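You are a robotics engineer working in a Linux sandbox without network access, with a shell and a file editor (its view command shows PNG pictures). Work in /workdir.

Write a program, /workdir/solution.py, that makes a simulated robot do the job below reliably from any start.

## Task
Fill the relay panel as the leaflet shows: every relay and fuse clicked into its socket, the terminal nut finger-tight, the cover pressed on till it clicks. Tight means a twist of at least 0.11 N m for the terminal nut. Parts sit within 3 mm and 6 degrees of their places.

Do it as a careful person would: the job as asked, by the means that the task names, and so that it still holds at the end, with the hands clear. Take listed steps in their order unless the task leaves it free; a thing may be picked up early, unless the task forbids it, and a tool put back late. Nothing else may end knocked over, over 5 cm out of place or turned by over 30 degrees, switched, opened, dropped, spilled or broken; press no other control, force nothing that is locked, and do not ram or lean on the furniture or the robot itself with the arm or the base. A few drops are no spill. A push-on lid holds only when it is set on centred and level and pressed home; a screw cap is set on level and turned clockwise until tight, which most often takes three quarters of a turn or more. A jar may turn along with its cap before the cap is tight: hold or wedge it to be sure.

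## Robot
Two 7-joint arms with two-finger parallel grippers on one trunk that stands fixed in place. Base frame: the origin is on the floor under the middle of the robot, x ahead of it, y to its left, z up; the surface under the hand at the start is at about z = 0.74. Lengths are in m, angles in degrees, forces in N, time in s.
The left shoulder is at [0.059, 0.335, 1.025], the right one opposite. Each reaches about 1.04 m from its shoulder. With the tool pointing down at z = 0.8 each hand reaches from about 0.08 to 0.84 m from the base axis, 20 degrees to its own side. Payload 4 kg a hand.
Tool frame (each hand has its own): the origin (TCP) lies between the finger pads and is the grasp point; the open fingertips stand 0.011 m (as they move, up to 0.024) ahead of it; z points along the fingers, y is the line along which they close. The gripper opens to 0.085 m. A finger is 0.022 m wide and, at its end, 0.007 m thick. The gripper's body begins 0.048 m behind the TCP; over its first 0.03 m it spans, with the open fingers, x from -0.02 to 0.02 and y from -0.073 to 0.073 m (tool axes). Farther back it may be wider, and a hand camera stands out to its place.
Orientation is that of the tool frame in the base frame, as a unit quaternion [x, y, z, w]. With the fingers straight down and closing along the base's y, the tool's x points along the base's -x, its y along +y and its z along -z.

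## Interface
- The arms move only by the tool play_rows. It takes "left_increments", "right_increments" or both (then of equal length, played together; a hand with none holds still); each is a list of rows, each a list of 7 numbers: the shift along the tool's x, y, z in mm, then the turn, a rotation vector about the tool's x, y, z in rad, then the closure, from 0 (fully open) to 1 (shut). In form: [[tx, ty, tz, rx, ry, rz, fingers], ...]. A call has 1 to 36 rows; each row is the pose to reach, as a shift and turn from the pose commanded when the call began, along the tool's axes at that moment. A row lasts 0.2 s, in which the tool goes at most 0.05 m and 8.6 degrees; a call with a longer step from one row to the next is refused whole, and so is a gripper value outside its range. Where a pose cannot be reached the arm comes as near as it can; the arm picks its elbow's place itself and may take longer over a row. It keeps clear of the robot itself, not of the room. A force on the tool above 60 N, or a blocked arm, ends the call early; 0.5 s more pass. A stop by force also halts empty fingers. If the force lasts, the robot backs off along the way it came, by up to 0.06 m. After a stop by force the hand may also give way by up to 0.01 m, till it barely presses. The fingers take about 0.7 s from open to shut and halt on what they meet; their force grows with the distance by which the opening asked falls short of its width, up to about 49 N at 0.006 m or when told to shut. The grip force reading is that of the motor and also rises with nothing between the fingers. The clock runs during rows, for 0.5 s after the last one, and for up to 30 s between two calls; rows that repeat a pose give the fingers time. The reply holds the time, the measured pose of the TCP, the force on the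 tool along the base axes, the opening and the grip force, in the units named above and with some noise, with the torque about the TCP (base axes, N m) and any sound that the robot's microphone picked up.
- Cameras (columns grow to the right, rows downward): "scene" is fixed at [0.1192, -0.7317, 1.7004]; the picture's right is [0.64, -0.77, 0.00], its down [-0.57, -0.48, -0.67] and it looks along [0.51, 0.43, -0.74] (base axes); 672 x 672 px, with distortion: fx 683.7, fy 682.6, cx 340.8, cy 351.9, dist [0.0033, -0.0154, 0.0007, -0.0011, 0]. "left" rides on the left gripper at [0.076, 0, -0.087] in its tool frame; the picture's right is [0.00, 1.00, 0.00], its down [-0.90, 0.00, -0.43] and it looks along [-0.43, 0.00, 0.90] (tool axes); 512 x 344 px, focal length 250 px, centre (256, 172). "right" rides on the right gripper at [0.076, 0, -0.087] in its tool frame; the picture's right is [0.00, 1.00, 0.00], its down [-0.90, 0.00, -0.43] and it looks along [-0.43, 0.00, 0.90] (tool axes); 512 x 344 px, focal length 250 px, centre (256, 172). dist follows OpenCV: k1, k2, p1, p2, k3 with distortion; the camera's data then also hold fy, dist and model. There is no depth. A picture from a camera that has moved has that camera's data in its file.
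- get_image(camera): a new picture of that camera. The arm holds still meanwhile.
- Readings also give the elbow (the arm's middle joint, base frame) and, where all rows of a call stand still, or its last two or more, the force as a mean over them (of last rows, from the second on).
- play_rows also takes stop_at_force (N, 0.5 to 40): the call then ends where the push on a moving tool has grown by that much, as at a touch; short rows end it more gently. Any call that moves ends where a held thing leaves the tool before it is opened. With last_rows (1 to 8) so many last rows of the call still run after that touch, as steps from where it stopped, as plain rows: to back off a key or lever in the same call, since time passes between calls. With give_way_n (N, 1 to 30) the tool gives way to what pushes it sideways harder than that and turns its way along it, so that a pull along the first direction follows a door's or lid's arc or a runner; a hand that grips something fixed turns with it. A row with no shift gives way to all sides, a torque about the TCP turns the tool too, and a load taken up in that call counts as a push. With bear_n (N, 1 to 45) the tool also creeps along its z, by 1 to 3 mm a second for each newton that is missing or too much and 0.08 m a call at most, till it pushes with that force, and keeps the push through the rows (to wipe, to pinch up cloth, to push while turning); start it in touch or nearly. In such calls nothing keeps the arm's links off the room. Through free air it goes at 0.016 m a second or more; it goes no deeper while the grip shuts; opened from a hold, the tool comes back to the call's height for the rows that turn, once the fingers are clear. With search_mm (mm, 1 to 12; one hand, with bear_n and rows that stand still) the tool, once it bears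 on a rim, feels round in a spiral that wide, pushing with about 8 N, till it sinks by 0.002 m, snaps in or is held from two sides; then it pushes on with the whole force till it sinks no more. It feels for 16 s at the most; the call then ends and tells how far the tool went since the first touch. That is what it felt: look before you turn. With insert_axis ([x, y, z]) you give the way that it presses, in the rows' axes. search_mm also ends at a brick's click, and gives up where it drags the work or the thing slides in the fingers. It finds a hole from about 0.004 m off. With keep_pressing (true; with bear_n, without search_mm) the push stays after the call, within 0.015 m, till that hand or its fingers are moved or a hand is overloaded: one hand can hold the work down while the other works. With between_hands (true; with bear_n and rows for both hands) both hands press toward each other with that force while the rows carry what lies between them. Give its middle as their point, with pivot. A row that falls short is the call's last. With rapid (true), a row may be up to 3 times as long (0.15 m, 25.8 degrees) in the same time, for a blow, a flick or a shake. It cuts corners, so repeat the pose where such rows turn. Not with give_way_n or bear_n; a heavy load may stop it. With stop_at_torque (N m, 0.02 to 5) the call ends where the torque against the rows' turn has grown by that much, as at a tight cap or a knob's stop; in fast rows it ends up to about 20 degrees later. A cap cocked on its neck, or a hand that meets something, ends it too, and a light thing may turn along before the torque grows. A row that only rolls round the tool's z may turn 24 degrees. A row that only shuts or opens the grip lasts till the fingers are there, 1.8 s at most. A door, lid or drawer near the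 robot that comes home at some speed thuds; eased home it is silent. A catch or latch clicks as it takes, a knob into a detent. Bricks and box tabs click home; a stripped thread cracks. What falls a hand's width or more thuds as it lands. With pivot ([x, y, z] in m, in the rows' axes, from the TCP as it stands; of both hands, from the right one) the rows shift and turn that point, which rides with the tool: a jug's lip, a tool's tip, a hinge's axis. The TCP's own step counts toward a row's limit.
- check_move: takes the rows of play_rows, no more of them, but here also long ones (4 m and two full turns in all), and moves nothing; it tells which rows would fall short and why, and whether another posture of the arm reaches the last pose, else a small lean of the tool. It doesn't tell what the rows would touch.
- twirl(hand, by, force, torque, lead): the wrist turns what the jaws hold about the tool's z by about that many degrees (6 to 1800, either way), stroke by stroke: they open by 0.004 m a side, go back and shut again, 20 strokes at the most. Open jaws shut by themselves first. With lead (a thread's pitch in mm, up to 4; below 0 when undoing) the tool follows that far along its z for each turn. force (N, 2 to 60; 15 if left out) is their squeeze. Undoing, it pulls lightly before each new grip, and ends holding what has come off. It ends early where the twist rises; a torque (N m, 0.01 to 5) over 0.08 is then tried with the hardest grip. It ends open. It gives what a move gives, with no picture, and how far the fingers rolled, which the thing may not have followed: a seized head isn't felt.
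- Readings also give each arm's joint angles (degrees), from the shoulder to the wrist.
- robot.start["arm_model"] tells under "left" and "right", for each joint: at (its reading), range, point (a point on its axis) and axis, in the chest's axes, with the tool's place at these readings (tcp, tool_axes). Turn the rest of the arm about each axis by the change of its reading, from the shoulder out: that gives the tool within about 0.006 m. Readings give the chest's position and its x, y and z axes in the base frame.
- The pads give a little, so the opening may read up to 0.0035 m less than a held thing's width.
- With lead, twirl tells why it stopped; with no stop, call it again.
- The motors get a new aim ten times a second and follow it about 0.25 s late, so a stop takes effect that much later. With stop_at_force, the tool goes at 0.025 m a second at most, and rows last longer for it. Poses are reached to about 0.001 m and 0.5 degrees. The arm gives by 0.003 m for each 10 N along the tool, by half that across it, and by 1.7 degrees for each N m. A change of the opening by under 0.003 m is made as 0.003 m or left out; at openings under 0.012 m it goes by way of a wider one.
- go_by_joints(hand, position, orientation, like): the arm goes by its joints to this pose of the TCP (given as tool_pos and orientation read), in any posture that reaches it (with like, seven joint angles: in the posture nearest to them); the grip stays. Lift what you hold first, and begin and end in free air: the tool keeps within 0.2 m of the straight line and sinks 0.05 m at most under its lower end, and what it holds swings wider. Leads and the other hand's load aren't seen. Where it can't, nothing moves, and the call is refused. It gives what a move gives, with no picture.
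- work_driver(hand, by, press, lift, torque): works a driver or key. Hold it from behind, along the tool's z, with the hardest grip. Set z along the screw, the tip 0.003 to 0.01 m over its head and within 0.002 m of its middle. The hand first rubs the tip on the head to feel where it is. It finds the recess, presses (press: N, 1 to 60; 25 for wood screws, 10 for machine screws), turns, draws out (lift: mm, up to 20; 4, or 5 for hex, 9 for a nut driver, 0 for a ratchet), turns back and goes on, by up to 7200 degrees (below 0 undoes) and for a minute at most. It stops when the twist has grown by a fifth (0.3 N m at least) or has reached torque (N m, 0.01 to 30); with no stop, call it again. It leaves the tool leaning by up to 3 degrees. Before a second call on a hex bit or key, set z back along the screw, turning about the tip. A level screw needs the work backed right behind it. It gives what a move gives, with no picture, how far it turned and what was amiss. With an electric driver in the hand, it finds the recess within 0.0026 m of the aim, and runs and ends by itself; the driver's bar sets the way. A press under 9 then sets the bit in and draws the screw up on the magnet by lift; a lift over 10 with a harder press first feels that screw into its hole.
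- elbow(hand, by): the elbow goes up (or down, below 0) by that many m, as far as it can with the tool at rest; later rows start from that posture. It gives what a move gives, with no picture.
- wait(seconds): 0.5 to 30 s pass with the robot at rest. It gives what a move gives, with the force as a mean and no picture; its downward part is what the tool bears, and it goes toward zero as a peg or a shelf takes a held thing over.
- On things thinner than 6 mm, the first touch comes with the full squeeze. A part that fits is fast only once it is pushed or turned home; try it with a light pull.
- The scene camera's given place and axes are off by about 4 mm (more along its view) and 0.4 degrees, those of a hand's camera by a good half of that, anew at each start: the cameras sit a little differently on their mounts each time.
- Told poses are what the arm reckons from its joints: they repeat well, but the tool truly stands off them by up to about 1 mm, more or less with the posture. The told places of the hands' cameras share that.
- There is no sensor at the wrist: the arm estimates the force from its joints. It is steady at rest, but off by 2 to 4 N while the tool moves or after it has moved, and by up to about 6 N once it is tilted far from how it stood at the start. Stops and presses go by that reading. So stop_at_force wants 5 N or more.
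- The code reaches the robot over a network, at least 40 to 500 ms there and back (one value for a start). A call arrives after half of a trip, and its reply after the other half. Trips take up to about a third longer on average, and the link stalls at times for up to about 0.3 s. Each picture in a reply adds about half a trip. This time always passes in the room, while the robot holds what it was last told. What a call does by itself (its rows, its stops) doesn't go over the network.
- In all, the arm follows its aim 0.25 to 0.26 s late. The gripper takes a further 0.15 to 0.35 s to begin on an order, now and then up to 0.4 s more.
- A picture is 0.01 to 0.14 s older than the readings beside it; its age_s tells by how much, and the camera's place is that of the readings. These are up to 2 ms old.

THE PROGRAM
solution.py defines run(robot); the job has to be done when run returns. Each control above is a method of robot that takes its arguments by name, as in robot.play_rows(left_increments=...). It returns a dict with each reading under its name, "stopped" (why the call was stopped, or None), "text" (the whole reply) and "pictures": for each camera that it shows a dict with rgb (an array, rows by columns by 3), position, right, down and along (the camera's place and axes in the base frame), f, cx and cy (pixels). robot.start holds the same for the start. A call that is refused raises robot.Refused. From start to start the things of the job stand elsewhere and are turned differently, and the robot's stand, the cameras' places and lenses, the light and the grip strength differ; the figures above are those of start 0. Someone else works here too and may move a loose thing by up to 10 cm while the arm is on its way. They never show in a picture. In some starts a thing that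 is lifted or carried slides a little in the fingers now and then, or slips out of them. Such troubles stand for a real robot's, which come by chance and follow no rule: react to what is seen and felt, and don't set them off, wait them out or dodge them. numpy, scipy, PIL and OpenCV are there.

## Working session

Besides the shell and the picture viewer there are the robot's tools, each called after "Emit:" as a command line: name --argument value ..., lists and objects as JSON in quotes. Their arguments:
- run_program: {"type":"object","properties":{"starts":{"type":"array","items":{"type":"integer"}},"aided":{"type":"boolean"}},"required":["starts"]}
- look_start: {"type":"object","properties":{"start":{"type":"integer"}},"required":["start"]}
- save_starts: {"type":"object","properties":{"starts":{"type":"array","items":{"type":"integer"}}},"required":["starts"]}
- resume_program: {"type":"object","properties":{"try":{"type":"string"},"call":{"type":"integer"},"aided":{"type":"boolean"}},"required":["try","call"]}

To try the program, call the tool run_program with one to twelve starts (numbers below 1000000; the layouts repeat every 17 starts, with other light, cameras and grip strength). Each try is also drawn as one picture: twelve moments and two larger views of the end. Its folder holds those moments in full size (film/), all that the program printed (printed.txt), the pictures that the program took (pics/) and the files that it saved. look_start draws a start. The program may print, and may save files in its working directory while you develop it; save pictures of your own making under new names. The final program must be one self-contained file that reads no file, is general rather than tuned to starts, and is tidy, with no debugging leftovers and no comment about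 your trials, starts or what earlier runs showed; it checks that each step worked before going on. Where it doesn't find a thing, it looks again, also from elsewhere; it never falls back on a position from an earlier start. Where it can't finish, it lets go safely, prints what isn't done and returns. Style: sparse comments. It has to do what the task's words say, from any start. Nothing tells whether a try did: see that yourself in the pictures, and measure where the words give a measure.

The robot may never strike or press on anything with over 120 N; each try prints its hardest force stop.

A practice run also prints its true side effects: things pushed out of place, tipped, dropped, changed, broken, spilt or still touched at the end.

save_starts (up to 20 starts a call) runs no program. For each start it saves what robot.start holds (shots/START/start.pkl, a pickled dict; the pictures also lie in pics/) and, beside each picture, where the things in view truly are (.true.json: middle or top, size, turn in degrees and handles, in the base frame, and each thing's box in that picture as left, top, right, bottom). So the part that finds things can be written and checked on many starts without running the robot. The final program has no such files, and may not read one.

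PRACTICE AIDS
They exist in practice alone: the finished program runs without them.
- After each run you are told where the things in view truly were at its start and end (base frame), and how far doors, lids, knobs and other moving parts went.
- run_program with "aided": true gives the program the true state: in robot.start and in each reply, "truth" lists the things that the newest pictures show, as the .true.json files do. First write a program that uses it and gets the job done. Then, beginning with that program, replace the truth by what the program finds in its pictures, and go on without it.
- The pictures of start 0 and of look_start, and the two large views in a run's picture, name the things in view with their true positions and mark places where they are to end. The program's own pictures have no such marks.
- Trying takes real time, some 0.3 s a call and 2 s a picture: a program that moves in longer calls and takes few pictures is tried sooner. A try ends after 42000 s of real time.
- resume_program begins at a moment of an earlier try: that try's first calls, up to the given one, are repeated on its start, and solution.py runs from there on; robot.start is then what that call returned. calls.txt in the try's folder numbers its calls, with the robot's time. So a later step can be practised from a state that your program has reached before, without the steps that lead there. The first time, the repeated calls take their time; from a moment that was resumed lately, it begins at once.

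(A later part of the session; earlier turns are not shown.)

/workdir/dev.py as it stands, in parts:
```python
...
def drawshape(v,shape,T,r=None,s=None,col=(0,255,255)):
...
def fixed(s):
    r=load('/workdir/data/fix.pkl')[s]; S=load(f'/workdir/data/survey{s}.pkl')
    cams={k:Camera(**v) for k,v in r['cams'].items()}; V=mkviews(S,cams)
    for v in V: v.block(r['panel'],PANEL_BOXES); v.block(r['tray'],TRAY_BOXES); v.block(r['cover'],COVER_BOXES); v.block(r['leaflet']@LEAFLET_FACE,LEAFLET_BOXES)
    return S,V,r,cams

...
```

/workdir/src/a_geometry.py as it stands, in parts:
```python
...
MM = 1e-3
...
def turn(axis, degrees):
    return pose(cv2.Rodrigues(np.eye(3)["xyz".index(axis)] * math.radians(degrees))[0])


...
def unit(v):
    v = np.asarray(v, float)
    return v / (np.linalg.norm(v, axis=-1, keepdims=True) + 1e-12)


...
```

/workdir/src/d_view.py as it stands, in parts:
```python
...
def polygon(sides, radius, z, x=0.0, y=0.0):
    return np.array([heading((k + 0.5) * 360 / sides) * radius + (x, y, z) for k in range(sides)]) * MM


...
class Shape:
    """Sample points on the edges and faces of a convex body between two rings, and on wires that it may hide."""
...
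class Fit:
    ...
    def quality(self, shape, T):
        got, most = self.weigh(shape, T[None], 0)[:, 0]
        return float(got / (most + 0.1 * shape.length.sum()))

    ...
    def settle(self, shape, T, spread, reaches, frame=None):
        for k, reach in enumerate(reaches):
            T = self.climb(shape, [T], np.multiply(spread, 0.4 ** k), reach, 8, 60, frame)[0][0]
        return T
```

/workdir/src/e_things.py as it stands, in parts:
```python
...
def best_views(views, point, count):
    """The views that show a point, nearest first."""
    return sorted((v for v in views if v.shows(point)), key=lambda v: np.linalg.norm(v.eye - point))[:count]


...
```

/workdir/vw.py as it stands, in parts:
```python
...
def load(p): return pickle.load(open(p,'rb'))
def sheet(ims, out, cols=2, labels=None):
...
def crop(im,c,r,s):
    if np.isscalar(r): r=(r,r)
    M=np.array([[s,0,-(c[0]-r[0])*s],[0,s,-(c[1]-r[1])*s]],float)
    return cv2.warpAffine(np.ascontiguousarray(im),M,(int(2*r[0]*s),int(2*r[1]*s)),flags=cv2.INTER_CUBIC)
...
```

View /workdir/start0/pics/000_scene.png

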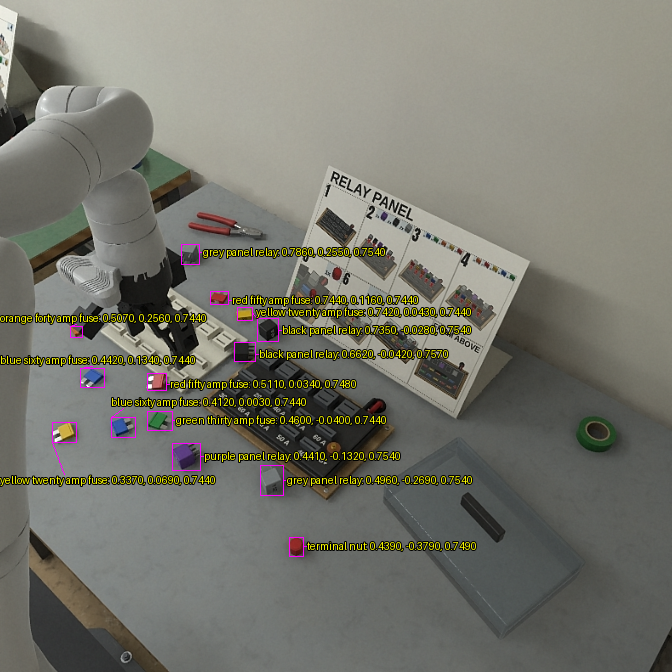

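```bash
cd /workdir && cat runs/004_start0/solution.py | tail -120 | cut -c1-220; cut -c1-260 runs/004_start0/printed.txt | head -90
```

```text
        s.K = [np.array([[0, -w[2], w[1]], [w[2], 0, -w[0]], [-w[1], w[0], 0]]) for w in s.W]
        s.K2 = [k @ k for k in s.K]
    def fk(s, q):
        R = np.eye(3); t = np.zeros(3); P = np.empty((7, 3)); W = np.empty((7, 3))
        for i in range(7):
            P[i] = R @ s.P[i] + t; W[i] = R @ s.W[i]
            d = q[i] - s.at[i]
            R = R @ (np.eye(3) + math.sin(d) * s.K[i] + (1 - math.cos(d)) * s.K2[i])
            t = P[i] - R @ s.P[i]
        return pose(R, t) @ s.T0, P, W
    def ik(s, T, q0, pref):
        q = np.array(q0, float)
        for it in range(80):
            F, P, W = s.fk(q)
            e = np.r_[T[:3, 3] - F[:3, 3], 0.3 * Rot.from_matrix(T[:3, :3] @ F[:3, :3].T).as_rotvec()]
            J = np.vstack([np.cross(W, F[:3, 3] - P).T, 0.3 * W.T])
            Ji = J.T @ np.linalg.inv(J @ J.T + 1e-4 * np.eye(6))
            dq = Ji @ e
            if it < 50:
                g = (pref - q) * np.array([.3, .3, .5, 0, .1, 0, 0])
                dq += g - Ji @ (J @ g)
            q += dq * min(1, 0.4 / max(1e-9, np.abs(dq).max()))
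            q[6] = (q[6] + np.pi) % (2 * np.pi) - np.pi
            q[:6] = np.clip(q[:6], s.lim[:6, 0] + .04, s.lim[:6, 1] - .04)
        return q, np.linalg.norm(e)

class Bot:
    def __init__(s, robot):
        s.r = robot; s.last = robot.start; s.shots = []
        s.kin = {h: Kin(robot.start, h) for h in ('left', 'right')}
        s.grip = {'left': 0., 'right': 0.}
    def T(s, h):
        return pose(Rot.from_quat(s.last[h + '_orientation']).as_matrix(), s.last[h + '_tool_pos'])
    def q(s, h):
        return np.radians(s.last[h + '_joint angles'])
    def go(s, h, T):
        q, e = s.kin[h].ik(T, s.q(h), s.kin[h].at)
        t = time.time(); c = s.last['clock']
        try:
            s.last = s.r.go_by_joints(hand=h, position=T[:3, 3].tolist(), orientation=Rot.from_matrix(T[:3, :3]).as_quat().tolist(), like=np.degrees(q).tolist())
        except s.r.Refused as x:
            print('refused', h, T[:3, 3], e, np.degrees(q).round(), x); return False
        D = np.linalg.inv(s.T(h)) @ T
        print('go', h, T[:3, 3].round(3), 'ik', round(e, 4), np.degrees(q).round(), np.degrees(s.q(h)).round(), 'err', (D[:3, 3] * 1000).round(1), np.degrees(Rot.from_matrix(D[:3, :3]).as_rotvec()).round(2), s.last['stop
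        return True
    def move(s, h, T, grip=None, step=0.03, hold=0, **kw):
        if grip is not None: s.grip[h] = grip
        D = np.linalg.inv(s.T(h)) @ T
        r = Rot.from_matrix(D[:3, :3]).as_rotvec(); p = D[:3, 3]
        n = int(min(36 - hold, max(1, math.ceil(np.linalg.norm(p) / step), math.ceil(np.linalg.norm(r) / 0.13))))
        rows = [[*(p * 1000 * k / n), *(r * k / n), s.grip[h]] for k in list(range(1, n + 1)) + [n] * hold]
        s.last = s.r.play_rows(**{h + '_increments': rows}, **kw)
        return s.last
    def shot(s, h, tag=''):
        t = time.time()
        r = s.r.get_image(camera=h); print('shot', len(s.shots), round(time.time()-t,1), list(r.keys()) if not s.shots else '')
        p = dict(r['pictures'][h]); p['cam'] = h; p['tag'] = tag
        p['T'] = {k: s.T(k) for k in ('left', 'right')}; p['truth'] = r.get('truth')
        p['width'] = {k: s.last[k + '_gripper_width'] for k in ('left', 'right')}
        p['q'] = {k: s.q(k) for k in ('left', 'right')}
        s.shots.append(p)
        return p
    def look(s, h, at, frm, up=(-1, 0, 0), tag=''):
        z = unit(np.array(at) - frm); x = unit(np.cross(-np.array(up, float), z)); y = np.cross(z, x)
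        T = pose(np.column_stack([x, y, z]), frm) @ np.linalg.inv(CAM)
        if s.go(h, T): return s.shot(h, tag)
    def save(s, name='shots.pkl'):
        pickle.dump(s.shots, open(name, 'wb'))
def down(x, y, z, yaw=180):
    return pose(frame([0, 0, -1], [math.cos(math.radians(yaw)), math.sin(math.radians(yaw)), 0]), [x, y, z])
def tr(x=0, y=0, z=0): return pose(np.eye(3), [x, y, z])
def rz(a): return pose(Rot.from_euler('z', a, degrees=True).as_matrix(), [0, 0, 0])
def ry(a): return pose(Rot.from_euler('y', a, degrees=True).as_matrix(), [0, 0, 0])
def rx(a): return pose(Rot.from_euler('x', a, degrees=True).as_matrix(), [0, 0, 0])
def cl(w): return 1 - w / 0.085
def rep(b, h, tag, T=None):
    r = b.last; e = ''
    if T is not None:
        D = np.linalg.inv(T) @ b.T(h); e = (D[:3, 3] * 1000).round(1), np.degrees(Rot.from_matrix(D[:3, :3]).as_rotvec()).round(1)
    extra = [l for l in r['text'].split('\n') if not l.startswith(('left', 'right', 'chest', 'clock'))]
    print(tag, r['clock'], r[h + '_tool_pos'], 'F', r[h + '_contact_force'], 'w', r[h + '_gripper_width'], r[h + '_grasp_force'], e, r['stopped'], extra)

def run(robot):
    b = Bot(robot)
    PAN = tr(.6131, -.2105, .74) @ rz(-.15)
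    for kind, xy, a, sock in [('fuse', (.463, -.0452), -70.3, (0, -.032)), ('relay', (.4479, -.1345), -14.6, (.054, .014))]:
        hgt, wid, mid = (.0216, .029, .0042) if kind == 'fuse' else (.026, .028, .014)
        d = np.array([math.cos(math.radians(a)), math.sin(math.radians(a))])
        c = np.array(xy) - d * hgt / 2
        tipz = .7415 if kind == 'fuse' else .748
        G = down(c[0], c[1], tipz + .024, a)
        b.go('right', down(.42, -.35, .95))
        b.go('left', G @ tr(z=-.1))
        b.move('left', G @ tr(z=-.04), cl(.045)); rep(b, 'left', 'pre', G); b.shot('left')
        b.move('left', G, step=.01); rep(b, 'left', 'at', G); b.shot('left')
        b.move('left', G, 1.0); rep(b, 'left', 'shut', G); b.shot('left')
        b.move('left', G @ tr(z=-.12)); rep(b, 'left', 'up'); b.shot('left')
        off = tipz + .024 - .74 - mid
        H = pose(frame([0, -1, -1], [0, 1, -1]), [.42, 0, .88])
        b.go('left', H); rep(b, 'left', 'H', H); b.shot('left')
        B = H @ tr(z=off)
        deep = hgt / 2 - (.005 if kind == 'fuse' else .010)
        R = pose(frame([0, 1, -1], [-1, 0, 0]), B[:3, 3]) @ tr(z=deep - .024)
        b.go('right', R @ tr(z=-.08)); b.shot('right'); b.shot('left')
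        b.move('right', R @ tr(z=-.03), cl(.026 if kind == 'fuse' else .044)); rep(b, 'right', 'pre', R); b.shot('right'); b.shot('left')
        b.move('right', R, step=.008); rep(b, 'right', 'at', R); b.shot('right'); b.shot('left')
        b.move('right', R, 1.0); rep(b, 'right', 'shut', R); rep(b, 'left', 'giver', H); b.shot('right'); b.shot('left')
        b.move('left', b.T('left'), cl(.045)); rep(b, 'left', 'open', H); rep(b, 'right', 'holder', R)
        b.move('left', H @ tr(z=-.05)); b.shot('right'); b.shot('left')
        b.move('left', H @ tr(z=-.12), 0.); b.shot('left')
        b.move('left', down(.42, .25, .95)); rep(b, 'left', 'away')
        seat = hgt / 2 - deep + .024
        S = PAN @ down(sock[0], sock[1], .0437 + seat, 90 if kind == 'fuse' else 180)
        b.go('right', S @ tr(z=-.06)); b.move('right', S @ tr(z=-.016)); b.move('right', S @ tr(z=-.016)); rep(b, 'right', 'over', S); b.shot('right')
        b.move('right', S @ tr(z=.002), step=.001, stop_at_force=6); rep(b, 'right', 'touch', S); b.shot('right')
        b.last = robot.play_rows(right_increments=[[0, 0, 0, 0, 0, 0, 1]] * 5, bear_n=45, search_mm=4); rep(b, 'right', 'search', S); b.shot('right')
        b.move('right', b.T('right'), cl(wid + .004 if kind == 'relay' else .02)); rep(b, 'right', 'open', S)
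        b.move('right', S @ tr(z=-.06)); b.shot('right')
        print([t for t in b.last['truth'] if abs(t['centre'][2] - .79) < .02])
    b.save()
go right [ 0.42 -0.35  0.95] ik 0.0 [-30.  17. -34. 109.  11.  57. 172.] [-32.  17. -36. 109.  12.  57. 171.] err [-0.2  0.3  0.4] [ 0.    0.11 -0.11] None dt 2.2 1.0
go left [ 0.459 -0.035  0.866] ik 0.0 [ 27.  44. -28.  81.  22.  60.  11.] [ 28.  44. -27.  81.  22.  60.  12.] err [ 0.4 -0.1 -0. ] [-0.19  0.13 -0.32] None dt 8.4 3.9
pre 11.8 [0.4591, -0.0356, 0.806] F [-0.7, -0.7, 0.3] w 0.0452 0.1 (array([  0.4,   0.4, -40.5]), array([-0.3, -0.1, -0.3])) None []
shot 0 0.4 ['stopped', 'text', 'taken', 'truth', 'pictures']
at 13.6 [0.4598, -0.0351, 0.7648] F [1.6, 2.1, 0.8] w 0.0452 0.0 (array([ 0.2, -0.4,  0.7]), array([ 0.3,  0.1, -0.3])) None []
shot 1 0.3 
shut 15.3 [0.4594, -0.0353, 0.7659] F [1.1, 1.2, 1.5] w 0.0292 48.9 (array([ 0.3,  0.1, -0.4]), array([-0.2,  0.3,  0.3])) None []
shot 2 0.4 
up 16.8 [0.4591, -0.0352, 0.8859] F [3.0, 1.9, -0.4] w 0.0292 48.5  None []
shot 3 0.6 
go left [0.42 0.   0.88] ik 0.0 [ -5.  38. -32. 118. -64.  26. -50.] [ -4.  38. -30. 118. -64.  27. -50.] err [-0.1  0.2 -0.2] [-0.09 -0.1  -0.22] None dt 6.8 6.4
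H 23.6 [0.4198, -0.0001, 0.8798] F [2.1, -0.1, -1.5] w 0.0292 48.8 (array([ 0.1, -0.2,  0.2]), array([0.1, 0.1, 0.2])) None []
shot 4 0.6 
go right [ 0.42  -0.084  0.934] ik 0.0 [ -27.   32.  -43.  118.  -42.   36. -156.] [ -25.   31.  -39.  118.  -45.   38. -152.] err [-0.1 -0.  -0.3] [ 0.28 -0.04  0.11] None dt 17.2 13.4
shot 5 0.6 
shot 6 0.4 
pre 42.5 [0.4193, -0.0498, 0.8993] F [1.7, 0.9, -0.3] w 0.026 0.1 (array([  0.7,  -0.3, -30.7]), array([0.2, 0.1, 0. ])) None []
shot 7 0.4 
shot 8 0.4 
at 44.2 [0.421, -0.0272, 0.877] F [1.0, -0.6, 0.8] w 0.026 0.0 (array([-1. , -0.1,  1.1]), array([0.2, 0.2, 0.1])) None []
shot 9 0.4 
shot 10 0.4 
shut 45.7 [0.4205, -0.0286, 0.8781] F [1.5, 0.8, 2.0] w 0.0088 48.9 (array([-0.5, -0.3, -0.7]), array([ 0.1, -0. ,  0.1])) None []
giver 45.7 [0.4196, -0.0003, 0.8797] F [1.1, -1.1, -0.3] w 0.0292 49.1 (array([ 0. , -0.4,  0.4]), array([-0.1,  0.3,  0.1])) None []
shot 11 0.4 
shot 12 0.5 
open 47.2 [0.4201, 0.0, 0.8797] F [2.0, -0.7, 0.5] w 0.0452 0.0 (array([0.2, 0.1, 0.2]), array([0. , 0.3, 0. ])) None []
holder 47.2 [0.4205, -0.0286, 0.878] F [1.2, 0.9, -0.1] w 0.0088 48.2 (array([-0.5, -0.3, -0.6]), array([-0. , -0.1, -0.1])) None []
shot 13 0.4 
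shot 14 0.4 
shot 15 0.4 
away 53.5 [0.42, 0.2502, 0.9504] F [0.5, -0.7, -0.8] w 0.0852 0.1  None []
go right [ 0.613 -0.242  0.873] ik 0.0 [ -9.  48. -36.  75.  29.  66.  61.] [ -9.  48. -35.  75.  28.  65.  61.] err [0.  0.1 0.4] [ 0.08  0.24 -0.25] None dt 13.8 11.3
over 69.0 [0.613, -0.2424, 0.829] F [1.3, -0.4, -1.3] w 0.0088 48.8 (array([  0.1,  -0. , -16.3]), array([ 0.2,  0.3, -0.2])) None []
shot 16 0.4 
touch 72.1 [0.6128, -0.2427, 0.8213] F [0.0, -1.7, -0.8] w 0.0088 48.9 (array([-0.2, -0.2, -8.6]), array([0. , 0. , 0.2])) stopped in row 12 (right hand): the force on the tool changed by as much as was asked; the commanded pose now lies on the row's line, as 
shot 17 0.6 
search 75.6 [0.6124, -0.2429, 0.813] F [-0.8, 1.8, 2.3] w 0.0088 48.6 (array([-0.4, -0.6, -0.3]), array([-0.1, -0.2,  0.3])) stopped in row 5 (right hand): it sank and bears again, or is held from two sides; the commanded pose is now the measured one ['the rig
shot 18 0.7 
open 77.1 [0.6132, -0.2432, 0.8122] F [1.1, 0.2, 0.5] w 0.0204 0.0 (array([-0.7,  0.2,  0.5]), array([-0. , -0.2,  0.3])) None []
shot 19 0.4 
[{'name': 'green thirty amp fuse', 'centre': [0.612, -0.242, 0.788], 'size': [0.029, 0.009, 0.033], 'yaw': -90.0, 'tilt': 0, 'foot_top_z': [0.772, 0.805]}, {'name': 'relay panel cover', 'centre': [0.629, -0.576, 0.778], 'size': [0.267, 0.157, 0.077], 'yaw': -1
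go right [ 0.42 -0.35  0.95] ik 0.0 [-30.  17. -34. 109.  11.  57. 172.] [-32.  17. -36. 109.  12.  57. 170.] err [-0.1  0.3  0.2] [-0.11  0.11 -0.34] None dt 6.5 2.9
go left [ 0.435 -0.131  0.872] ik 0.0 [ 38.  50. -28.  67.  23.  68. -51.] [ 37.  51. -29.  66.  24.  68. -51.] err [-0.1 -0.1  0. ] [0.13 0.1  0.12] None dt 7.0 4.0
pre 93.0 [0.4355, -0.1309, 0.812] F [1.8, -0.7, 2.8] w 0.0452 0.0 (array([  0.1,  -0.4, -40. ]), array([-0.1, -0.1, -0.1])) None []
shot 20 0.4 
at 94.8 [0.4358, -0.1311, 0.7722] F [0.7, 1.4, 0.0] w 0.0452 0.0 (array([ 0.4, -0.2, -0.2]), array([0.2, 0.1, 0.2])) None []
shot 21 0.4 
shut 96.5 [0.4347, -0.1312, 0.7715] F [0.6, 1.4, 0.4] w 0.028 48.8 (array([-0.6,  0.1,  0.5]), array([0.2, 0.1, 0.2])) None []
shot 22 0.4 
up 98.3 [0.4353, -0.1307, 0.8923] F [-1.3, 3.2, 0.2] w 0.028 48.6  None []
shot 23 0.6 
go left [0.42 0.   0.88] ik 0.0 [ -5.  38. -32. 118. -64.  26. -50.] [ -5.  38. -32. 118. -63.  26. -51.] err [ 0.1 -0.1  0.1] [-0.03 -0.1  -0.07] None dt 5.3 4.4
H 103.6 [0.4201, -0.0, 0.8802] F [0.8, -3.4, 0.8] w 0.028 48.9 (array([-0.1,  0.1, -0.1]), array([0. , 0.1, 0.1])) None []
shot 24 0.6 
go right [ 0.42  -0.084  0.939] ik 0.0 [ -27.   31.  -43.  118.  -42.   37. -156.] [ -25.   30.  -39.  118.  -45.   38. -153.] err [ 0.1  0.  -0.1] [ 0.03  0.26 -0.02] None dt 17.2 12.3
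shot 25 0.6 
shot 26 0.4 
pre 122.1 [0.4195, -0.0489, 0.9031] F [1.3, -0.2, 0.3] w 0.0444 0.0 (array([  0.5,  -0.2, -29.9]), array([ 0.1,  0.4, -0.1])) None []
shot 27 0.4 
shot 28 0.4 
at 123.9 [0.4198, -0.0274, 0.8826] F [1.7, 1.5, 0.0] w 0.0444 0.1 (array([ 0.2,  0.5, -0.2]), array([0.1, 0.1, 0.1])) None []
shot 29 0.4 
shot 30 0.4 
shut 125.7 [0.4203, -0.0274, 0.8827] F [-0.9, -0.6, 2.5] w 0.028 48.9 (array([-0.3,  0.5, -0.3]), array([-0.4, -0.2, -0.1])) None []
giver 125.7 [0.4205, -0.0002, 0.8798] F [3.2, -2.9, -0.7] w 0.028 48.7 (array([0. , 0.5, 0.3]), array([-0. ,  0.2,  0.1])) None []
shot 31 0.4 
shot 32 0.4 
open 127.1 [0.42, 0.0007, 0.88] F [1.9, -2.1, 0.3] w 0.0448 0.0 (array([ 0.5,  0. , -0.5]), array([-0.1,  0.1,  0.1])) None []
holder 127.1 [0.4205, -0.0275, 0.8815] F [1.6, -0.6, 1.4] w 0.028 48.7 (array([-0.5, -0.4,  0.5]), array([-0.2, -0.3,  0. ])) None []
shot 33 0.6 
shot 34 0.3 
shot 35 0.4 
away 133.5 [0.4206, 0.2493, 0.95] F [-0.8, 0.1, 1.0] w 0.0848 0.1  None []
go right [ 0.667 -0.197  0.878] ik 0.0 [ -2.  56. -37.  58.  31.  75. 151.] [ -2.  56. -37.  58.  31.  75. 150.] err [-0.3  0.1  0.1] [ 0.11 -0.   -0.19] None dt 18.5 13.8
over 153.8 [0.6673, -0.1969, 0.8327] F [1.5, 0.2, 0.1] w 0.028 48.9 (array([ -0.2,  -0.3, -15. ]), array([-0.1,  0. , -0.4])) None []
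shot 36 0.4 
touch 157.4 [0.6669, -0.1959, 0.8246] F [1.5, -1.1, -1.8] w 0.028 49.2 (array([ 0.2,  0.7, -6.9]), array([ 0.2,  0.3, -0.3])) stopped in row 15 (right hand): the force on the tool changed by as much as was asked; the commanded pose now lies on the row's line, 
shot 37 0.4 
search 166.8 [0.6664, -0.1966, 0.8181] F [-0.2, 0.7, -1.5] w 0.028 49.2 (array([ 0.7,  0. , -0.4]), array([-0.8, -0.3, -0.1])) stopped in row 5 (right hand): it sank and bears again, or is held from two sides; the commanded pose is now the measured one ['the r
shot 38 0.5 
open 168.4 [0.6668, -0.1971, 0.8181] F [0.2, -0.7, 0.8] w 0.0316 0.1 (array([ 0.3, -0.5, -0.4]), array([-1.1, -0.7, -0.1])) None []
shot 39 0.4 
[{'name': 'purple panel relay', 'centre': [0.666, -0.196, 0.79], 'size': [0.028, 0.028, 0.038], 'yaw': 90.0, 'tilt': 1, 'foot_top_z': [0.771, 0.809]}, {'name': 'green thirty amp fuse', 'centre': [0.612, -0.242, 0.788], 'size': [0.029, 0.009, 0.033], 'yaw': -90
```

```bash
cd /workdir && cat runs/005_start0/solution.py | tail -70 | cut -c1-220; cut -c1-300 runs/005_start0/printed.txt | head -70; tail -12 runs/005_start0/calls.txt | cut -c1-250
```

```text
        p['T'] = {k: s.T(k) for k in ('left', 'right')}; p['truth'] = r.get('truth')
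        p['width'] = {k: s.last[k + '_gripper_width'] for k in ('left', 'right')}
        p['q'] = {k: s.q(k) for k in ('left', 'right')}
        s.shots.append(p)
        return p
    def look(s, h, at, frm, up=(-1, 0, 0), tag=''):
        z = unit(np.array(at) - frm); x = unit(np.cross(-np.array(up, float), z)); y = np.cross(z, x)
        T = pose(np.column_stack([x, y, z]), frm) @ np.linalg.inv(CAM)
        if s.go(h, T): return s.shot(h, tag)
    def save(s, name='shots.pkl'):
        pickle.dump(s.shots, open(name, 'wb'))
def down(x, y, z, yaw=180):
    return pose(frame([0, 0, -1], [math.cos(math.radians(yaw)), math.sin(math.radians(yaw)), 0]), [x, y, z])
def tr(x=0, y=0, z=0): return pose(np.eye(3), [x, y, z])
def rz(a): return pose(Rot.from_euler('z', a, degrees=True).as_matrix(), [0, 0, 0])
def ry(a): return pose(Rot.from_euler('y', a, degrees=True).as_matrix(), [0, 0, 0])
def rx(a): return pose(Rot.from_euler('x', a, degrees=True).as_matrix(), [0, 0, 0])
def cl(w): return 1 - w / 0.085
def rep(b, h, tag, T=None):
    r = b.last; e = ''
    if T is not None:
        D = np.linalg.inv(T) @ b.T(h); e = (D[:3, 3] * 1000).round(1), np.degrees(Rot.from_matrix(D[:3, :3]).as_rotvec()).round(1)
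    extra = [l for l in r['text'].split('\n') if not l.startswith(('left', 'right', 'chest', 'clock'))]
    print(tag, r['clock'], r[h + '_tool_pos'], 'F', r[h + '_contact_force'], 'w', r[h + '_gripper_width'], r[h + '_grasp_force'], e, r['stopped'], extra)

def rows_to(b, h, T):
    k = b.kin[h]; q0 = b.q(h); q1, e = k.ik(T, q0, k.at)
    n = 200; Ts = [k.fk(q0 + (q1 - q0) * s)[0] for s in np.linspace(0, 1, n)]
    A = np.linalg.inv(Ts[0]); C = np.linalg.inv(Ts[-1]) @ T; rows = []; last = Ts[0]
    for i, X in enumerate(Ts):
        D = np.linalg.inv(last) @ X
        if i == n - 1: X = T
        if i == n - 1 or np.linalg.norm(D[:3, 3]) > .04 or Rot.from_matrix(D[:3, :3]).magnitude() > .12:
            rows.append(X); last = X
    c = b.last['clock']; t = time.time()
    for i in range(0, len(rows), 18):
        A = np.linalg.inv(b.T(h))
        b.last = b.r.play_rows(**{h + '_increments': [[*((A @ X)[:3, 3] * 1000), *Rot.from_matrix((A @ X)[:3, :3]).as_rotvec(), b.grip[h]] for X in rows[i:i + 18]]})
    print('rows', h, len(rows), np.degrees(q1).round(), np.degrees(b.q(h)).round(), (np.linalg.inv(T) @ b.T(h))[:3, 3].round(4), round(b.last['clock'] - c, 1), round(time.time() - t, 1), b.last['stopped'])

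def run(robot):
    b = Bot(robot)
    PAN = tr(.6131, -.2105, .74) @ rz(-.15)
    for yaw, w in [(0, .085), (0, .03), (90, .03), (90, .085), (90, .012), (-90, .03)]:
        b.go('left', down(.45, .12, .93, yaw)); b.move('left', down(.45, .12, .93, yaw), cl(w), hold=4)
        for z in (.96, 1.1):
            b.look('right', (.45, .12, z - .07), (.45, -.13, z), up=(0, 0, -1), tag=f'g{yaw}_{w}')
    b.go('left', down(.4, .4, .95, 0))
    for T in [down(.42, -.2, .9, 0), pose(frame([0, 1, -1], [1, 0, 0]), [.42, -.03, .88]), down(.61, -.15, .87, 90), down(.4, -.3, .9, 150), pose(frame([0, 1, -1], [0, -1, -1]), [.42, -.03, .88]),
              down(.4, -.3, .9, -130), down(.7, -.1, .9, 0), down(.33, .05, .9, 60), down(.5, -.5, .9, -60), down(.42, -.2, .9, 0)]:
        rows_to(b, 'right', T)
    # nut
    N = down(.4392, -.3795, .7425 + .024, 174 - 180)
    b.go('right', N @ tr(z=-.1)); b.move('right', N @ tr(z=-.04), cl(.04)); b.shot('right', 'nut'); b.move('right', N @ tr(z=-.003), step=.01); b.move('right', b.T('right'), 1.); rep(b, 'right', 'nutgrip', N)
    b.move('right', N @ tr(z=-.12)); b.shot('right', 'nutheld')
    S = PAN @ down(-.020, -.112, .044 + .0055 + .024, 0)
    b.go('right', S @ tr(z=-.06)); b.shot('right', 'stud'); b.move('right', S @ tr(z=-.02)); b.move('right', S @ tr(z=-.02)); b.shot('right', 'stud')
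    b.move('right', S @ tr(z=.0), step=.001, stop_at_force=6); rep(b, 'right', 'touch', S); b.shot('right', 'stud')
    b.last = robot.play_rows(right_increments=[[0, 0, 0, 0, 0, 0, 1]] * 5, bear_n=8, search_mm=3); rep(b, 'right', 'search', S); b.shot('right', 'stud')
    for i in range(4):
        b.last = robot.twirl(hand='right', by=720, force=15, torque=0.16, lead=1.25); rep(b, 'right', 'twirl', S); print(b.last['right_wrist_torque'], b.q('right')); b.shot('right', 'stud')
        print([t for t in b.last['truth'] if 'nut' in t['name']])
    b.grip['right'] = cl(.04)
    b.move('right', b.T('right') @ tr(z=-.08)); b.shot('right', 'after')
    for x, y, z, yaw in [(.63, -.576, .92, 0), (.63, -.576, .92, 90), (.63, -.576, .92, -90), (.66, -.5, .9, 30), (.6, -.65, .9, -30)]:
        b.go('right', down(x, y, z, yaw)); b.move('right', down(x, y, z, yaw), 0., hold=3); b.shot('right', 'cover')
    b.look('right', (.63, -.576, .72), (.45, -.55, .93), up=(0, 0, -1), tag='cover')
    for at, frm in [((.6, -.2, .73), (.43, -.2, .9)), ((.6, -.32, .73), (.46, -.36, .9)), ((.6, -.3, .73), (.58, -.45, .9))]:
        b.look('right', at, frm, up=(0, 0, -1), tag='panel')
    b.save()
go left [0.45 0.12 0.93] ik 0.0 [  9.  28. -28.  97.  14.  59. -42.] [ 11.  27. -25.  96.  13.  59. -40.] err [ 0.2 -0.1  0.5] [-0.11  0.   -0.23] None dt 11.0 5.0
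go right [ 0.45  -0.014  0.96 ] ik 0.0 [-20.  36. -47. 111. -40.  33. -75.] [-20.  36. -46. 111. -42.  34. -74.] err [ 0.3 -0.6 -0.1] [-0.11  0.1   0.14] None dt 11.7 5.3
shot 0 0.8 ['stopped', 'text', 'taken', 'truth', 'pictures']
go right [ 0.45  -0.014  1.1  ] ik 0.0 [-20.  21. -44.  97. -39.  55. -90.] [-20.  21. -43.  98. -40.  56. -89.] err [0.2 0.2 0.1] [-0.04  0.18  0.11] None dt 2.0 0.9
shot 1 0.4 
go left [0.45 0.12 0.93] ik 0.0 [  9.  28. -28.  97.  14.  59. -42.] [ 11.  27. -25.  97.  13.  59. -41.] err [ 0.  -0.1 -0.8] [-0.11 -0.    0.23] None dt 1.0 0.4
go right [ 0.45  -0.014  0.96 ] ik 0.0 [-20.  36. -47. 111. -40.  33. -75.] [-20.  36. -46. 111. -42.  34. -73.] err [-0.4  0.  -0.3] [ 0.01  0.36 -0.18] None dt 1.9 0.9
shot 2 0.5 
go right [ 0.45  -0.014  1.1  ] ik 0.0 [-20.  21. -44.  97. -39.  55. -90.] [-20.  20. -43.  97. -39.  56. -90.] err [0.5 0.4 0.8] [-0.15 -0.08  0.07] None dt 2.0 0.9
shot 3 0.3 
go left [0.45 0.12 0.93] ik 0.0 [   9.   28.  -28.   97.   14.   59. -132.] [  10.   28.  -27.   97.   14.   59. -131.] err [0.2 0.5 0.3] [ 0.08 -0.08 -0.16] None dt 5.5 2.3
go right [ 0.45  -0.014  0.96 ] ik 0.0 [-20.  36. -47. 111. -40.  33. -75.] [-20.  36. -47. 111. -41.  33. -74.] err [ 0.1 -0.2 -0.1] [-0.07  0.36  0.03] None dt 2.0 0.9
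shot 4 0.3 
go right [ 0.45  -0.014  1.1  ] ik 0.0 [-20.  21. -44.  97. -39.  55. -90.] [-20.  21. -44.  98. -39.  55. -90.] err [0.2 0.4 0.6] [-0.15 -0.    0.25] None dt 2.0 0.9
shot 5 0.5 
go left [0.45 0.12 0.93] ik 0.0 [   9.   28.  -28.   97.   14.   59. -132.] [  10.   28.  -27.   97.   14.   59. -132.] err [-0.7 -0.5 -0.1] [ 0.08 -0.08  0.16] None dt 0.9 0.4
go right [ 0.45  -0.014  0.96 ] ik 0.0 [-20.  36. -47. 111. -40.  33. -75.] [-20.  36. -46. 111. -42.  34. -73.] err [ 0.   0.2 -0.2] [ 0.04  0.18 -0.11] None dt 1.9 1.0
shot 6 0.4 
go right [ 0.45  -0.014  1.1  ] ik 0.0 [-20.  21. -44.  97. -39.  55. -90.] [-20.  20. -43.  98. -40.  56. -89.] err [0.2 0.4 0.6] [-0.25  0.25 -0.15] None dt 2.1 0.9
shot 7 0.5 
go left [0.45 0.12 0.93] ik 0.0 [   9.   28.  -28.   97.   14.   59. -132.] [  10.   28.  -27.   97.   14.   59. -131.] err [-0.3 -0.1  0.1] [ 0.08 -0.08 -0.16] None dt 1.1 0.4
go right [ 0.45  -0.014  0.96 ] ik 0.0 [-20.  36. -47. 111. -40.  33. -75.] [-20.  36. -46. 111. -42.  34. -73.] err [ 0.  -0.4 -0.5] [-0.07  0.28 -0.15] None dt 1.9 0.9
shot 8 0.3 
go right [ 0.45  -0.014  1.1  ] ik 0.0 [-20.  21. -44.  97. -39.  55. -90.] [-20.  20. -43.  98. -40.  56. -89.] err [0.3 0.6 0.6] [-0.25  0.25 -0.15] None dt 2.0 0.9
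shot 9 0.5 
go left [0.45 0.12 0.93] ik 0.0 [  9.  28. -28.  97.  14.  59.  48.] [  9.  28. -28.  97.  15.  59.  48.] err [ 0.6  0.1 -0.1] [ 0.   -0.16  0.32] None dt 10.0 4.3
go right [ 0.45  -0.014  0.96 ] ik 0.0 [-20.  36. -47. 111. -40.  33. -75.] [-20.  36. -46. 111. -42.  33. -73.] err [ 0.  -0.6 -0.8] [-0.03  0.47 -0.07] None dt 1.9 1.0
shot 10 0.3 
go right [ 0.45  -0.014  1.1  ] ik 0.0 [-20.  21. -44.  97. -39.  55. -90.] [-20.  21. -43.  97. -39.  56. -90.] err [0.  0.2 0.6] [ 0.07 -0.08  0.15] None dt 2.1 1.0
shot 11 0.6 
go left [0.4  0.4  0.95] ik 0.0 [-24.  13. -15. 112.   4.  56.   8.] [-24.  13. -14. 112.   4.  56.   8.] err [ 0.3 -0.2  0. ] [0. 0. 0.] None dt 3.0 1.4
rows right 15 [-10.  26. -40. 110.  22.  51. -41.] [ -9.  26. -39. 110.  21.  51. -41.] [-0.0007 -0.0009 -0.0001] 3.6 1.6 None
rows right 7 [-23.  47. -54. 119. -26.  16.   9.] [-27.  52. -62. 119.   5.  15. -20.] [-0.0004  0.0004  0.0002] 2.0 1.1 None
rows right 14 [  0.  51. -37.  71.  30.  68.  52.] [ -6.  57. -54.  70.  44.  74.  44.] [-0.0018 -0.0002  0.0002] 3.5 1.5 None
rows right 9 [-24.  20. -36. 117.  16.  47. 128.] [-47.  45. -84. 117.  50.  66.  91.] [ 0.0015 -0.0002  0.0016] 2.6 1.4 None
rows right 33 [-24.  47. -55. 119. -21.  16. -86.] [-17.  41. -42. 119. -50.  23. -59.] [ 0.0006 -0.0008 -0.0004] 7.8 3.6 None
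rows right 9 [ -24.   20.  -36.  117.   16.   47. -152.] [  10.   16.    7.  119.   -3.   46. -132.] [ 0.0004  0.0007 -0.0008] 2.5 1.3 None
rows right 19 [ 11.  64. -38.  32.  33.  89. -30.] [ 14.  62. -23.  34.  20.  86. -27.] [-0.0004  0.0003 -0.0004] 5.1 2.6 None
rows right 11 [ 26.  38. -47.  94.  31.  61. -22.] [ 29.  36. -41.  94.  27.  60. -18.] [-0.0006  0.0002  0.0018] 3.5 1.7 None
rows right 17 [-40.  34. -29.  93.  19.  58. -55.] [-27.  31.  -8.  94.   5.  55. -43.] [ 0.0007 -0.0002  0.0025] 4.1 2.1 None
rows right 9 [-10.  26. -40. 110.  22.  51. -41.] [ -1.  24. -28. 110.  14.  50. -34.] [-0.0007  0.0003 -0.0002] 3.1 1.5 None
go right [ 0.439 -0.38   0.866] ik 0.0 [-31.  28. -32. 113.  21.  45. -19.] [-30.  28. -30. 113.  19.  44. -17.] err [-0.  -0.1 -0.1] [-0.11  0.01  0.04] None dt 2.2 1.3
shot 12 0.3 
nutgrip 120.1 [0.4386, -0.3797, 0.7697] F [0.8, -0.7, -0.3] w 0.022 48.8 (array([-0.6,  0.3, -3.2]), array([ 0.2, -0.2,  0.1])) None []
shot 13 0.3 
go right [ 0.593 -0.322  0.874] ik 0.0 [-18.  44. -34.  82.  27.  62. -21.] [-17.  44. -31.  82.  24.  62. -20.] err [-0.2 -0.8 -0.4] [-0.11  0.23 -0.42] None dt 2.2 1.8
shot 14 0.4 
shot 15 0.3 
touch 129.9 [0.5924, -0.3224, 0.8216] F [0.3, 0.1, -0.9] w 0.022 48.9 (array([-0.4, -0. , -8.1]), array([ 0.1, -0.3, -0.1])) stopped in row 17 (right hand): the force on the tool changed by as much as was asked; the commanded pose now lies on the row's line, as far along as the tool got ["stopped in
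shot 16 0.5 
search 147.2 [0.5921, -0.3223, 0.8211] F [-7.1, -4.5, 8.5] w 0.022 48.3 (array([-0.7, -0.1, -7.6]), array([0.1, 0.3, 0.3])) None ['the right tool went since the first touch: [-0.0003, 0.0, -0.0005]']
shot 17 0.5 
twirl 195.8 [0.5917, -0.322, 0.8193] F [-0.2, 0.1, -0.9] w 0.0328 0.1 (array([-1.1, -0.4, -5.8]), array([  -0.7,   -0.5, -178.3])) None ['fingers rolled: 720.0', 'strokes: 5']
[0.07, 0.07, -0.09] [ 0.4415683   0.85695666  0.75572757  1.53414441 -0.65275314  1.00880031
 -2.6790804 ]
shot 18 0.6 
[{'name': 'terminal nut', 'centre': [0.592, -0.322, 0.799], 'size': [0.022, 0.022, 0.019], 'yaw': -178.0, 'tilt': 0, 'foot_top_z': [0.789, 0.808]}]
twirl 254.7 [0.5924, -0.3221, 0.8168] F [-0.2, -0.6, -0.3] w 0.0324 0.1 (array([-0.4, -0.3, -3.3]), array([  -0.4,   -2. , -178. ])) None ['fingers rolled: 720.0', 'strokes: 5']
[0.26, 0.09, -0.17] [ 0.47298423  0.87964594  0.80110613  1.53065375 -0.67718775  1.02101761
 -2.67733507]
shot 19 0.6 
[{'name': 'terminal nut', 'centre': [0.592, -0.322, 0.796], 'size': [0.022, 0.022, 0.019], 'yaw': -174.0, 'tilt': 0, 'foot_top_z': [0.787, 0.806]}]
twirl 313.1 [0.5917, -0.3219, 0.815] F [1.2, -1.5, -0.2] w 0.0324 0.1 (array([-1.1, -0.5, -1.5]), array([   0.2,   -1.6, -178.1])) None ['fingers rolled: 720.0', 'strokes: 5']
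[0.33, 0.25, 0.08] [ 0.47298423  0.88837259  0.8115781   1.52367244 -0.69115038  1.03672558
 -2.66511777]
shot 20 0.6 
[{'name': 'terminal nut', 'centre': [0.592, -0.322, 0.794], 'size': [0.022, 0.022, 0.019], 'yaw': -159.0, 'tilt': 0, 'foot_top_z': [0.784, 0.803]}]
twirl 334.4 [0.5918, -0.3218, 0.8151] F [0.0, 0.1, -0.8] w 0.0316 0.1 (array([-1. , -0.6, -1.6]), array([-1. ,  0. , 13.4])) the twist at the wrist rose to the torque asked for ['fingers rolled: 2.0', 'strokes: 2', 'stopped: the twist at the wrist rose to the torque asked for']
[0.17, 0.13, -0.08] [ 0.05759587  0.76794487  0.05759587  1.50621914 -0.0296706   0.8709193
 -0.23212879]
87 367.9 s get_image
88 371.0 s go_by_joints
89 372.4 s play_rows
90 372.5 s get_image
91 381.2 s go_by_joints
92 381.3 s get_image
93 396.1 s go_by_joints
94 396.2 s get_image
95 400.2 s go_by_joints
96 400.3 s get_image
97 414.4 s go_by_joints
98 414.5 s get_image
```

```bash
cd /workdir && df -h . | tail -1; ls runs/004_start0/pics | head -8; du -sh runs/004_start0; cat > /tmp/a.py <<'E'
from dev import *
S=load('runs/004_start0/shots.pkl'); N=load('runs/005_start0/shots.pkl')
ims=[crop(S[i]['rgb'],(256,200),(150,125),1.7) for i in (20,25,26,33,34,36,39)]+[crop(N[i]['rgb'],(256,200),(150,125),1.7) for i in (12,14)]
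sheet(ims,'v/a.png',3,[20,25,26,33,34,36,39,'n12','n14'])
E
PYTHONPATH=. python /tmp/a.py
```

```text
/dev/vda        252G  2.1G   80G   3% /
000_left.json
000_left.png
000_right.json
000_right.png
000_scene.json
000_scene.png
005_left.json
005_left.png
35M	runs/004_start0Traceback (most recent call last):
  File "/tmp/a.py", line 1, in <module>
    from dev import *
  File "/workdir/dev.py", line 2, in <module>
    from vw import sheet, crop, load
  File "/workdir/vw.py", line 1, in <module>
    import pickle, sys, numpy as np, cv2
ModuleNotFoundError: No module named 'cv2'
```

View /workdir/v/a.png

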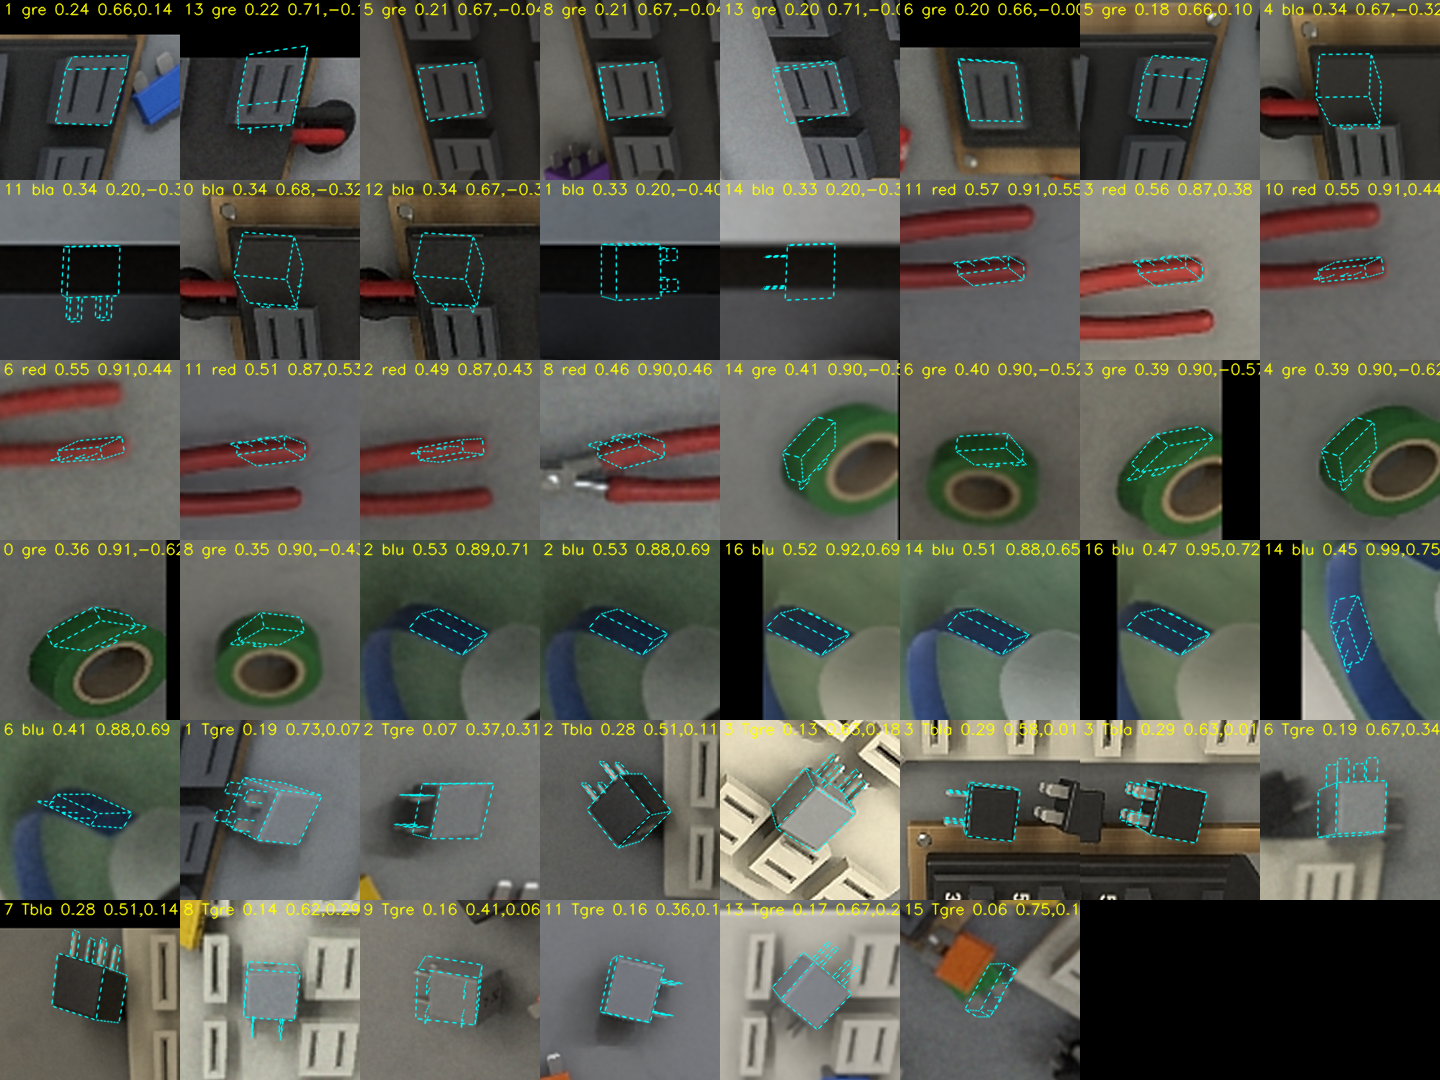

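```bash
cd /workdir && cat > t.py <<'E'
from dev import *
S=load('runs/004_start0/shots.pkl'); N=load('runs/005_start0/shots.pkl')
ims=[crop(S[i]['rgb'],(256,200),(150,125),1.5) for i in (20,25,26,33,34,36,39)]+[crop(N[i]['rgb'],(256,200),(150,125),1.5) for i in (12,14)]
sheet(ims,'v/a.png',3,[20,25,26,33,34,36,39,'n12','n14'])
E
python t.py; ls runs/004_start0/pics | sed -n 7,16p; head -12 runs/004_start0/calls.txt
```

```text
005_left.json
005_left.png
007_left.json
007_left.png
009_left.json
009_left.png
012_left.json
012_left.png
015_left.json
015_left.png
1 2.2 s go_by_joints
2 10.6 s go_by_joints
3 11.8 s play_rows
4 11.8 s get_image
5 13.6 s play_rows
6 13.7 s get_image
7 15.3 s play_rows
8 15.4 s get_image
9 16.8 s play_rows
10 16.9 s get_image
11 23.6 s go_by_joints
12 23.6 s get_image
```

View /workdir/v/a.png

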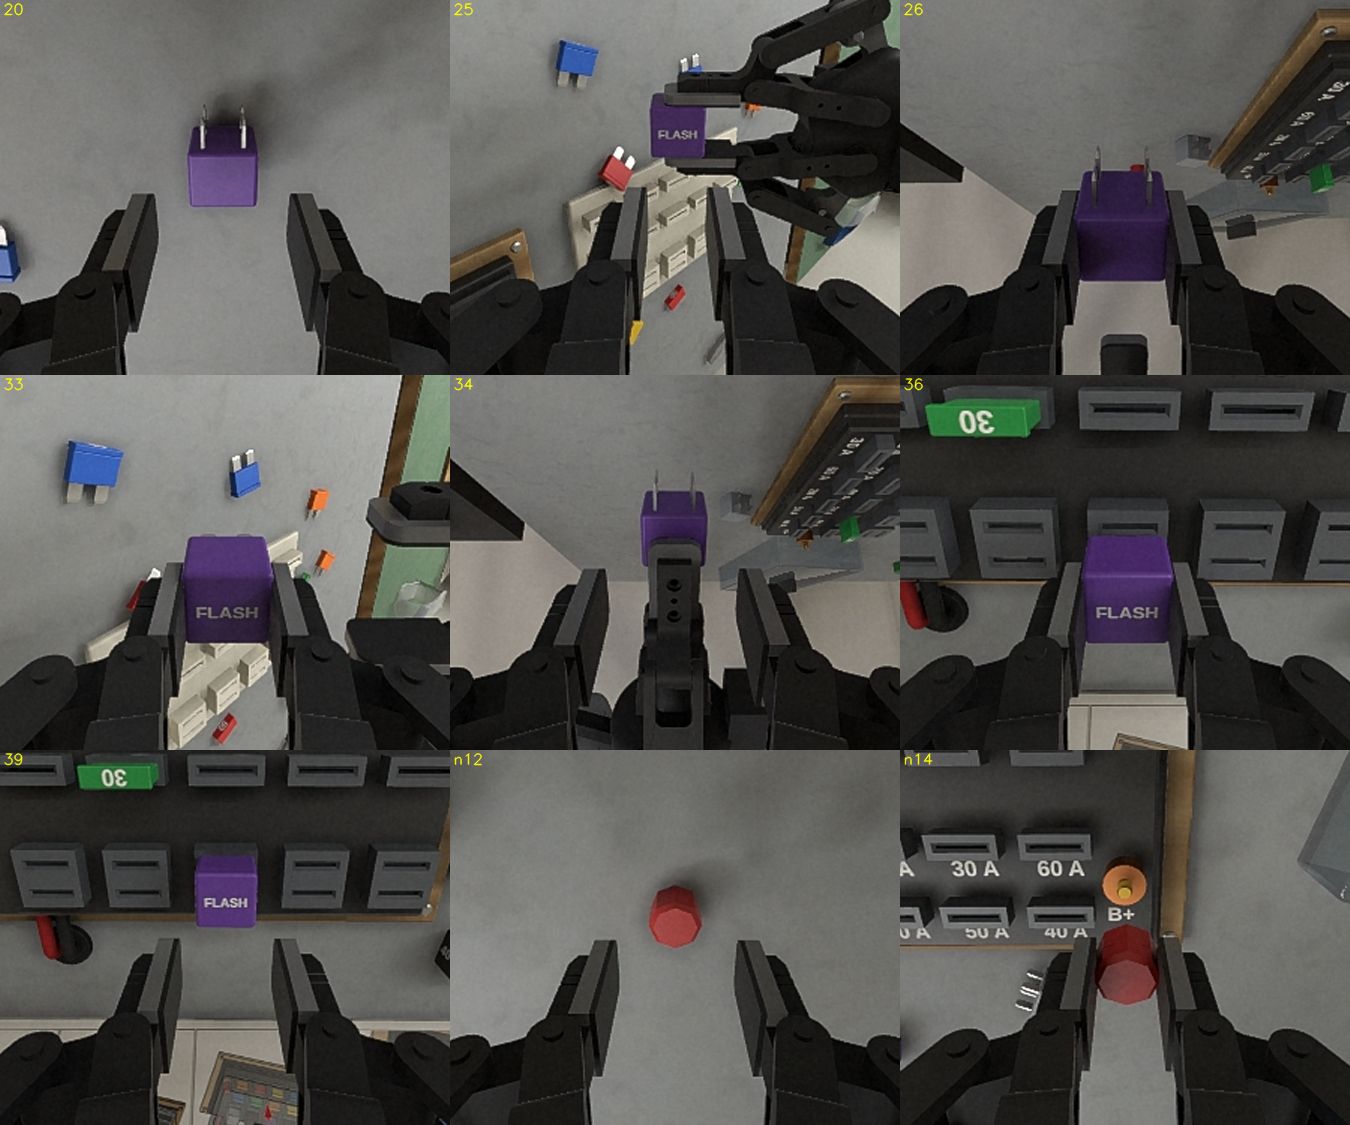

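```bash
cd /workdir
cat > t.py <<'E'
from dev import *
R=[x for x in load('data/r0.pkl')+load('data/r1.pkl') if x['true'] and x['kind']=='nut']
res={}; ims=[]
for x in R[:7]:
    S,V,r,cams=fixed(x['s']); vs=best_views(V,x['T'][:3,3]+[0,0,.01],8); fit=Fit(vs,'red',x['T'][:3,3])
    for lo,hi,h in [(11.9,11.6,18.5),(11,11,18.5),(11,10,19),(11,10.5,18.5),(11,10.5,17.5),(11.4,11,18.5),(11,9.5,19)]:
        sh=Shape(polygon(8,lo,0),polygon(8,hi,h))
        T=max((fit.settle(sh,x['T']@turn('z',a),(1,1,1,2,2,8),(.7*MM,0)) for a in (0,22)),key=lambda T:fit.quality(sh,T))
        res.setdefault((lo,hi,h),[]).append(fit.quality(sh,T))
    v=min(vs,key=lambda v:unit(v.eye-T[:3,3])[2]); ims.append(drawshape(v,Shape(polygon(8,11,0),polygon(8,10.5,18.5)),T,.025,200))
for k,v in res.items(): print(k,np.round(v,2),np.mean(v).round(3))
N=load('runs/005_start0/shots.pkl')
ims+=[crop(N[i]['rgb'],c,33,3) for i,c in ((12,(256,186)),(14,(257,218)),(18,(257,218)))]
sheet(ims,'v/a.png',5)
E
OMP_NUM_THREADS=1 python t.py
```

```text
(11.9, 11.6, 18.5) [0.63 0.62 0.66 0.61 0.61 0.62 0.61] 0.623
(11, 11, 18.5) [0.73 0.71 0.74 0.71 0.73 0.71 0.69] 0.717
(11, 10, 19) [0.69 0.67 0.7  0.69 0.69 0.67 0.67] 0.683
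(11, 10.5, 18.5) [0.73 0.7  0.73 0.71 0.73 0.71 0.69] 0.714
(11, 10.5, 17.5) [0.74 0.71 0.75 0.72 0.74 0.72 0.71] 0.727
(11.4, 11, 18.5) [0.71 0.69 0.72 0.68 0.7  0.69 0.68] 0.695
(11, 9.5, 19) [0.66 0.64 0.67 0.66 0.66 0.65 0.65] 0.657
```

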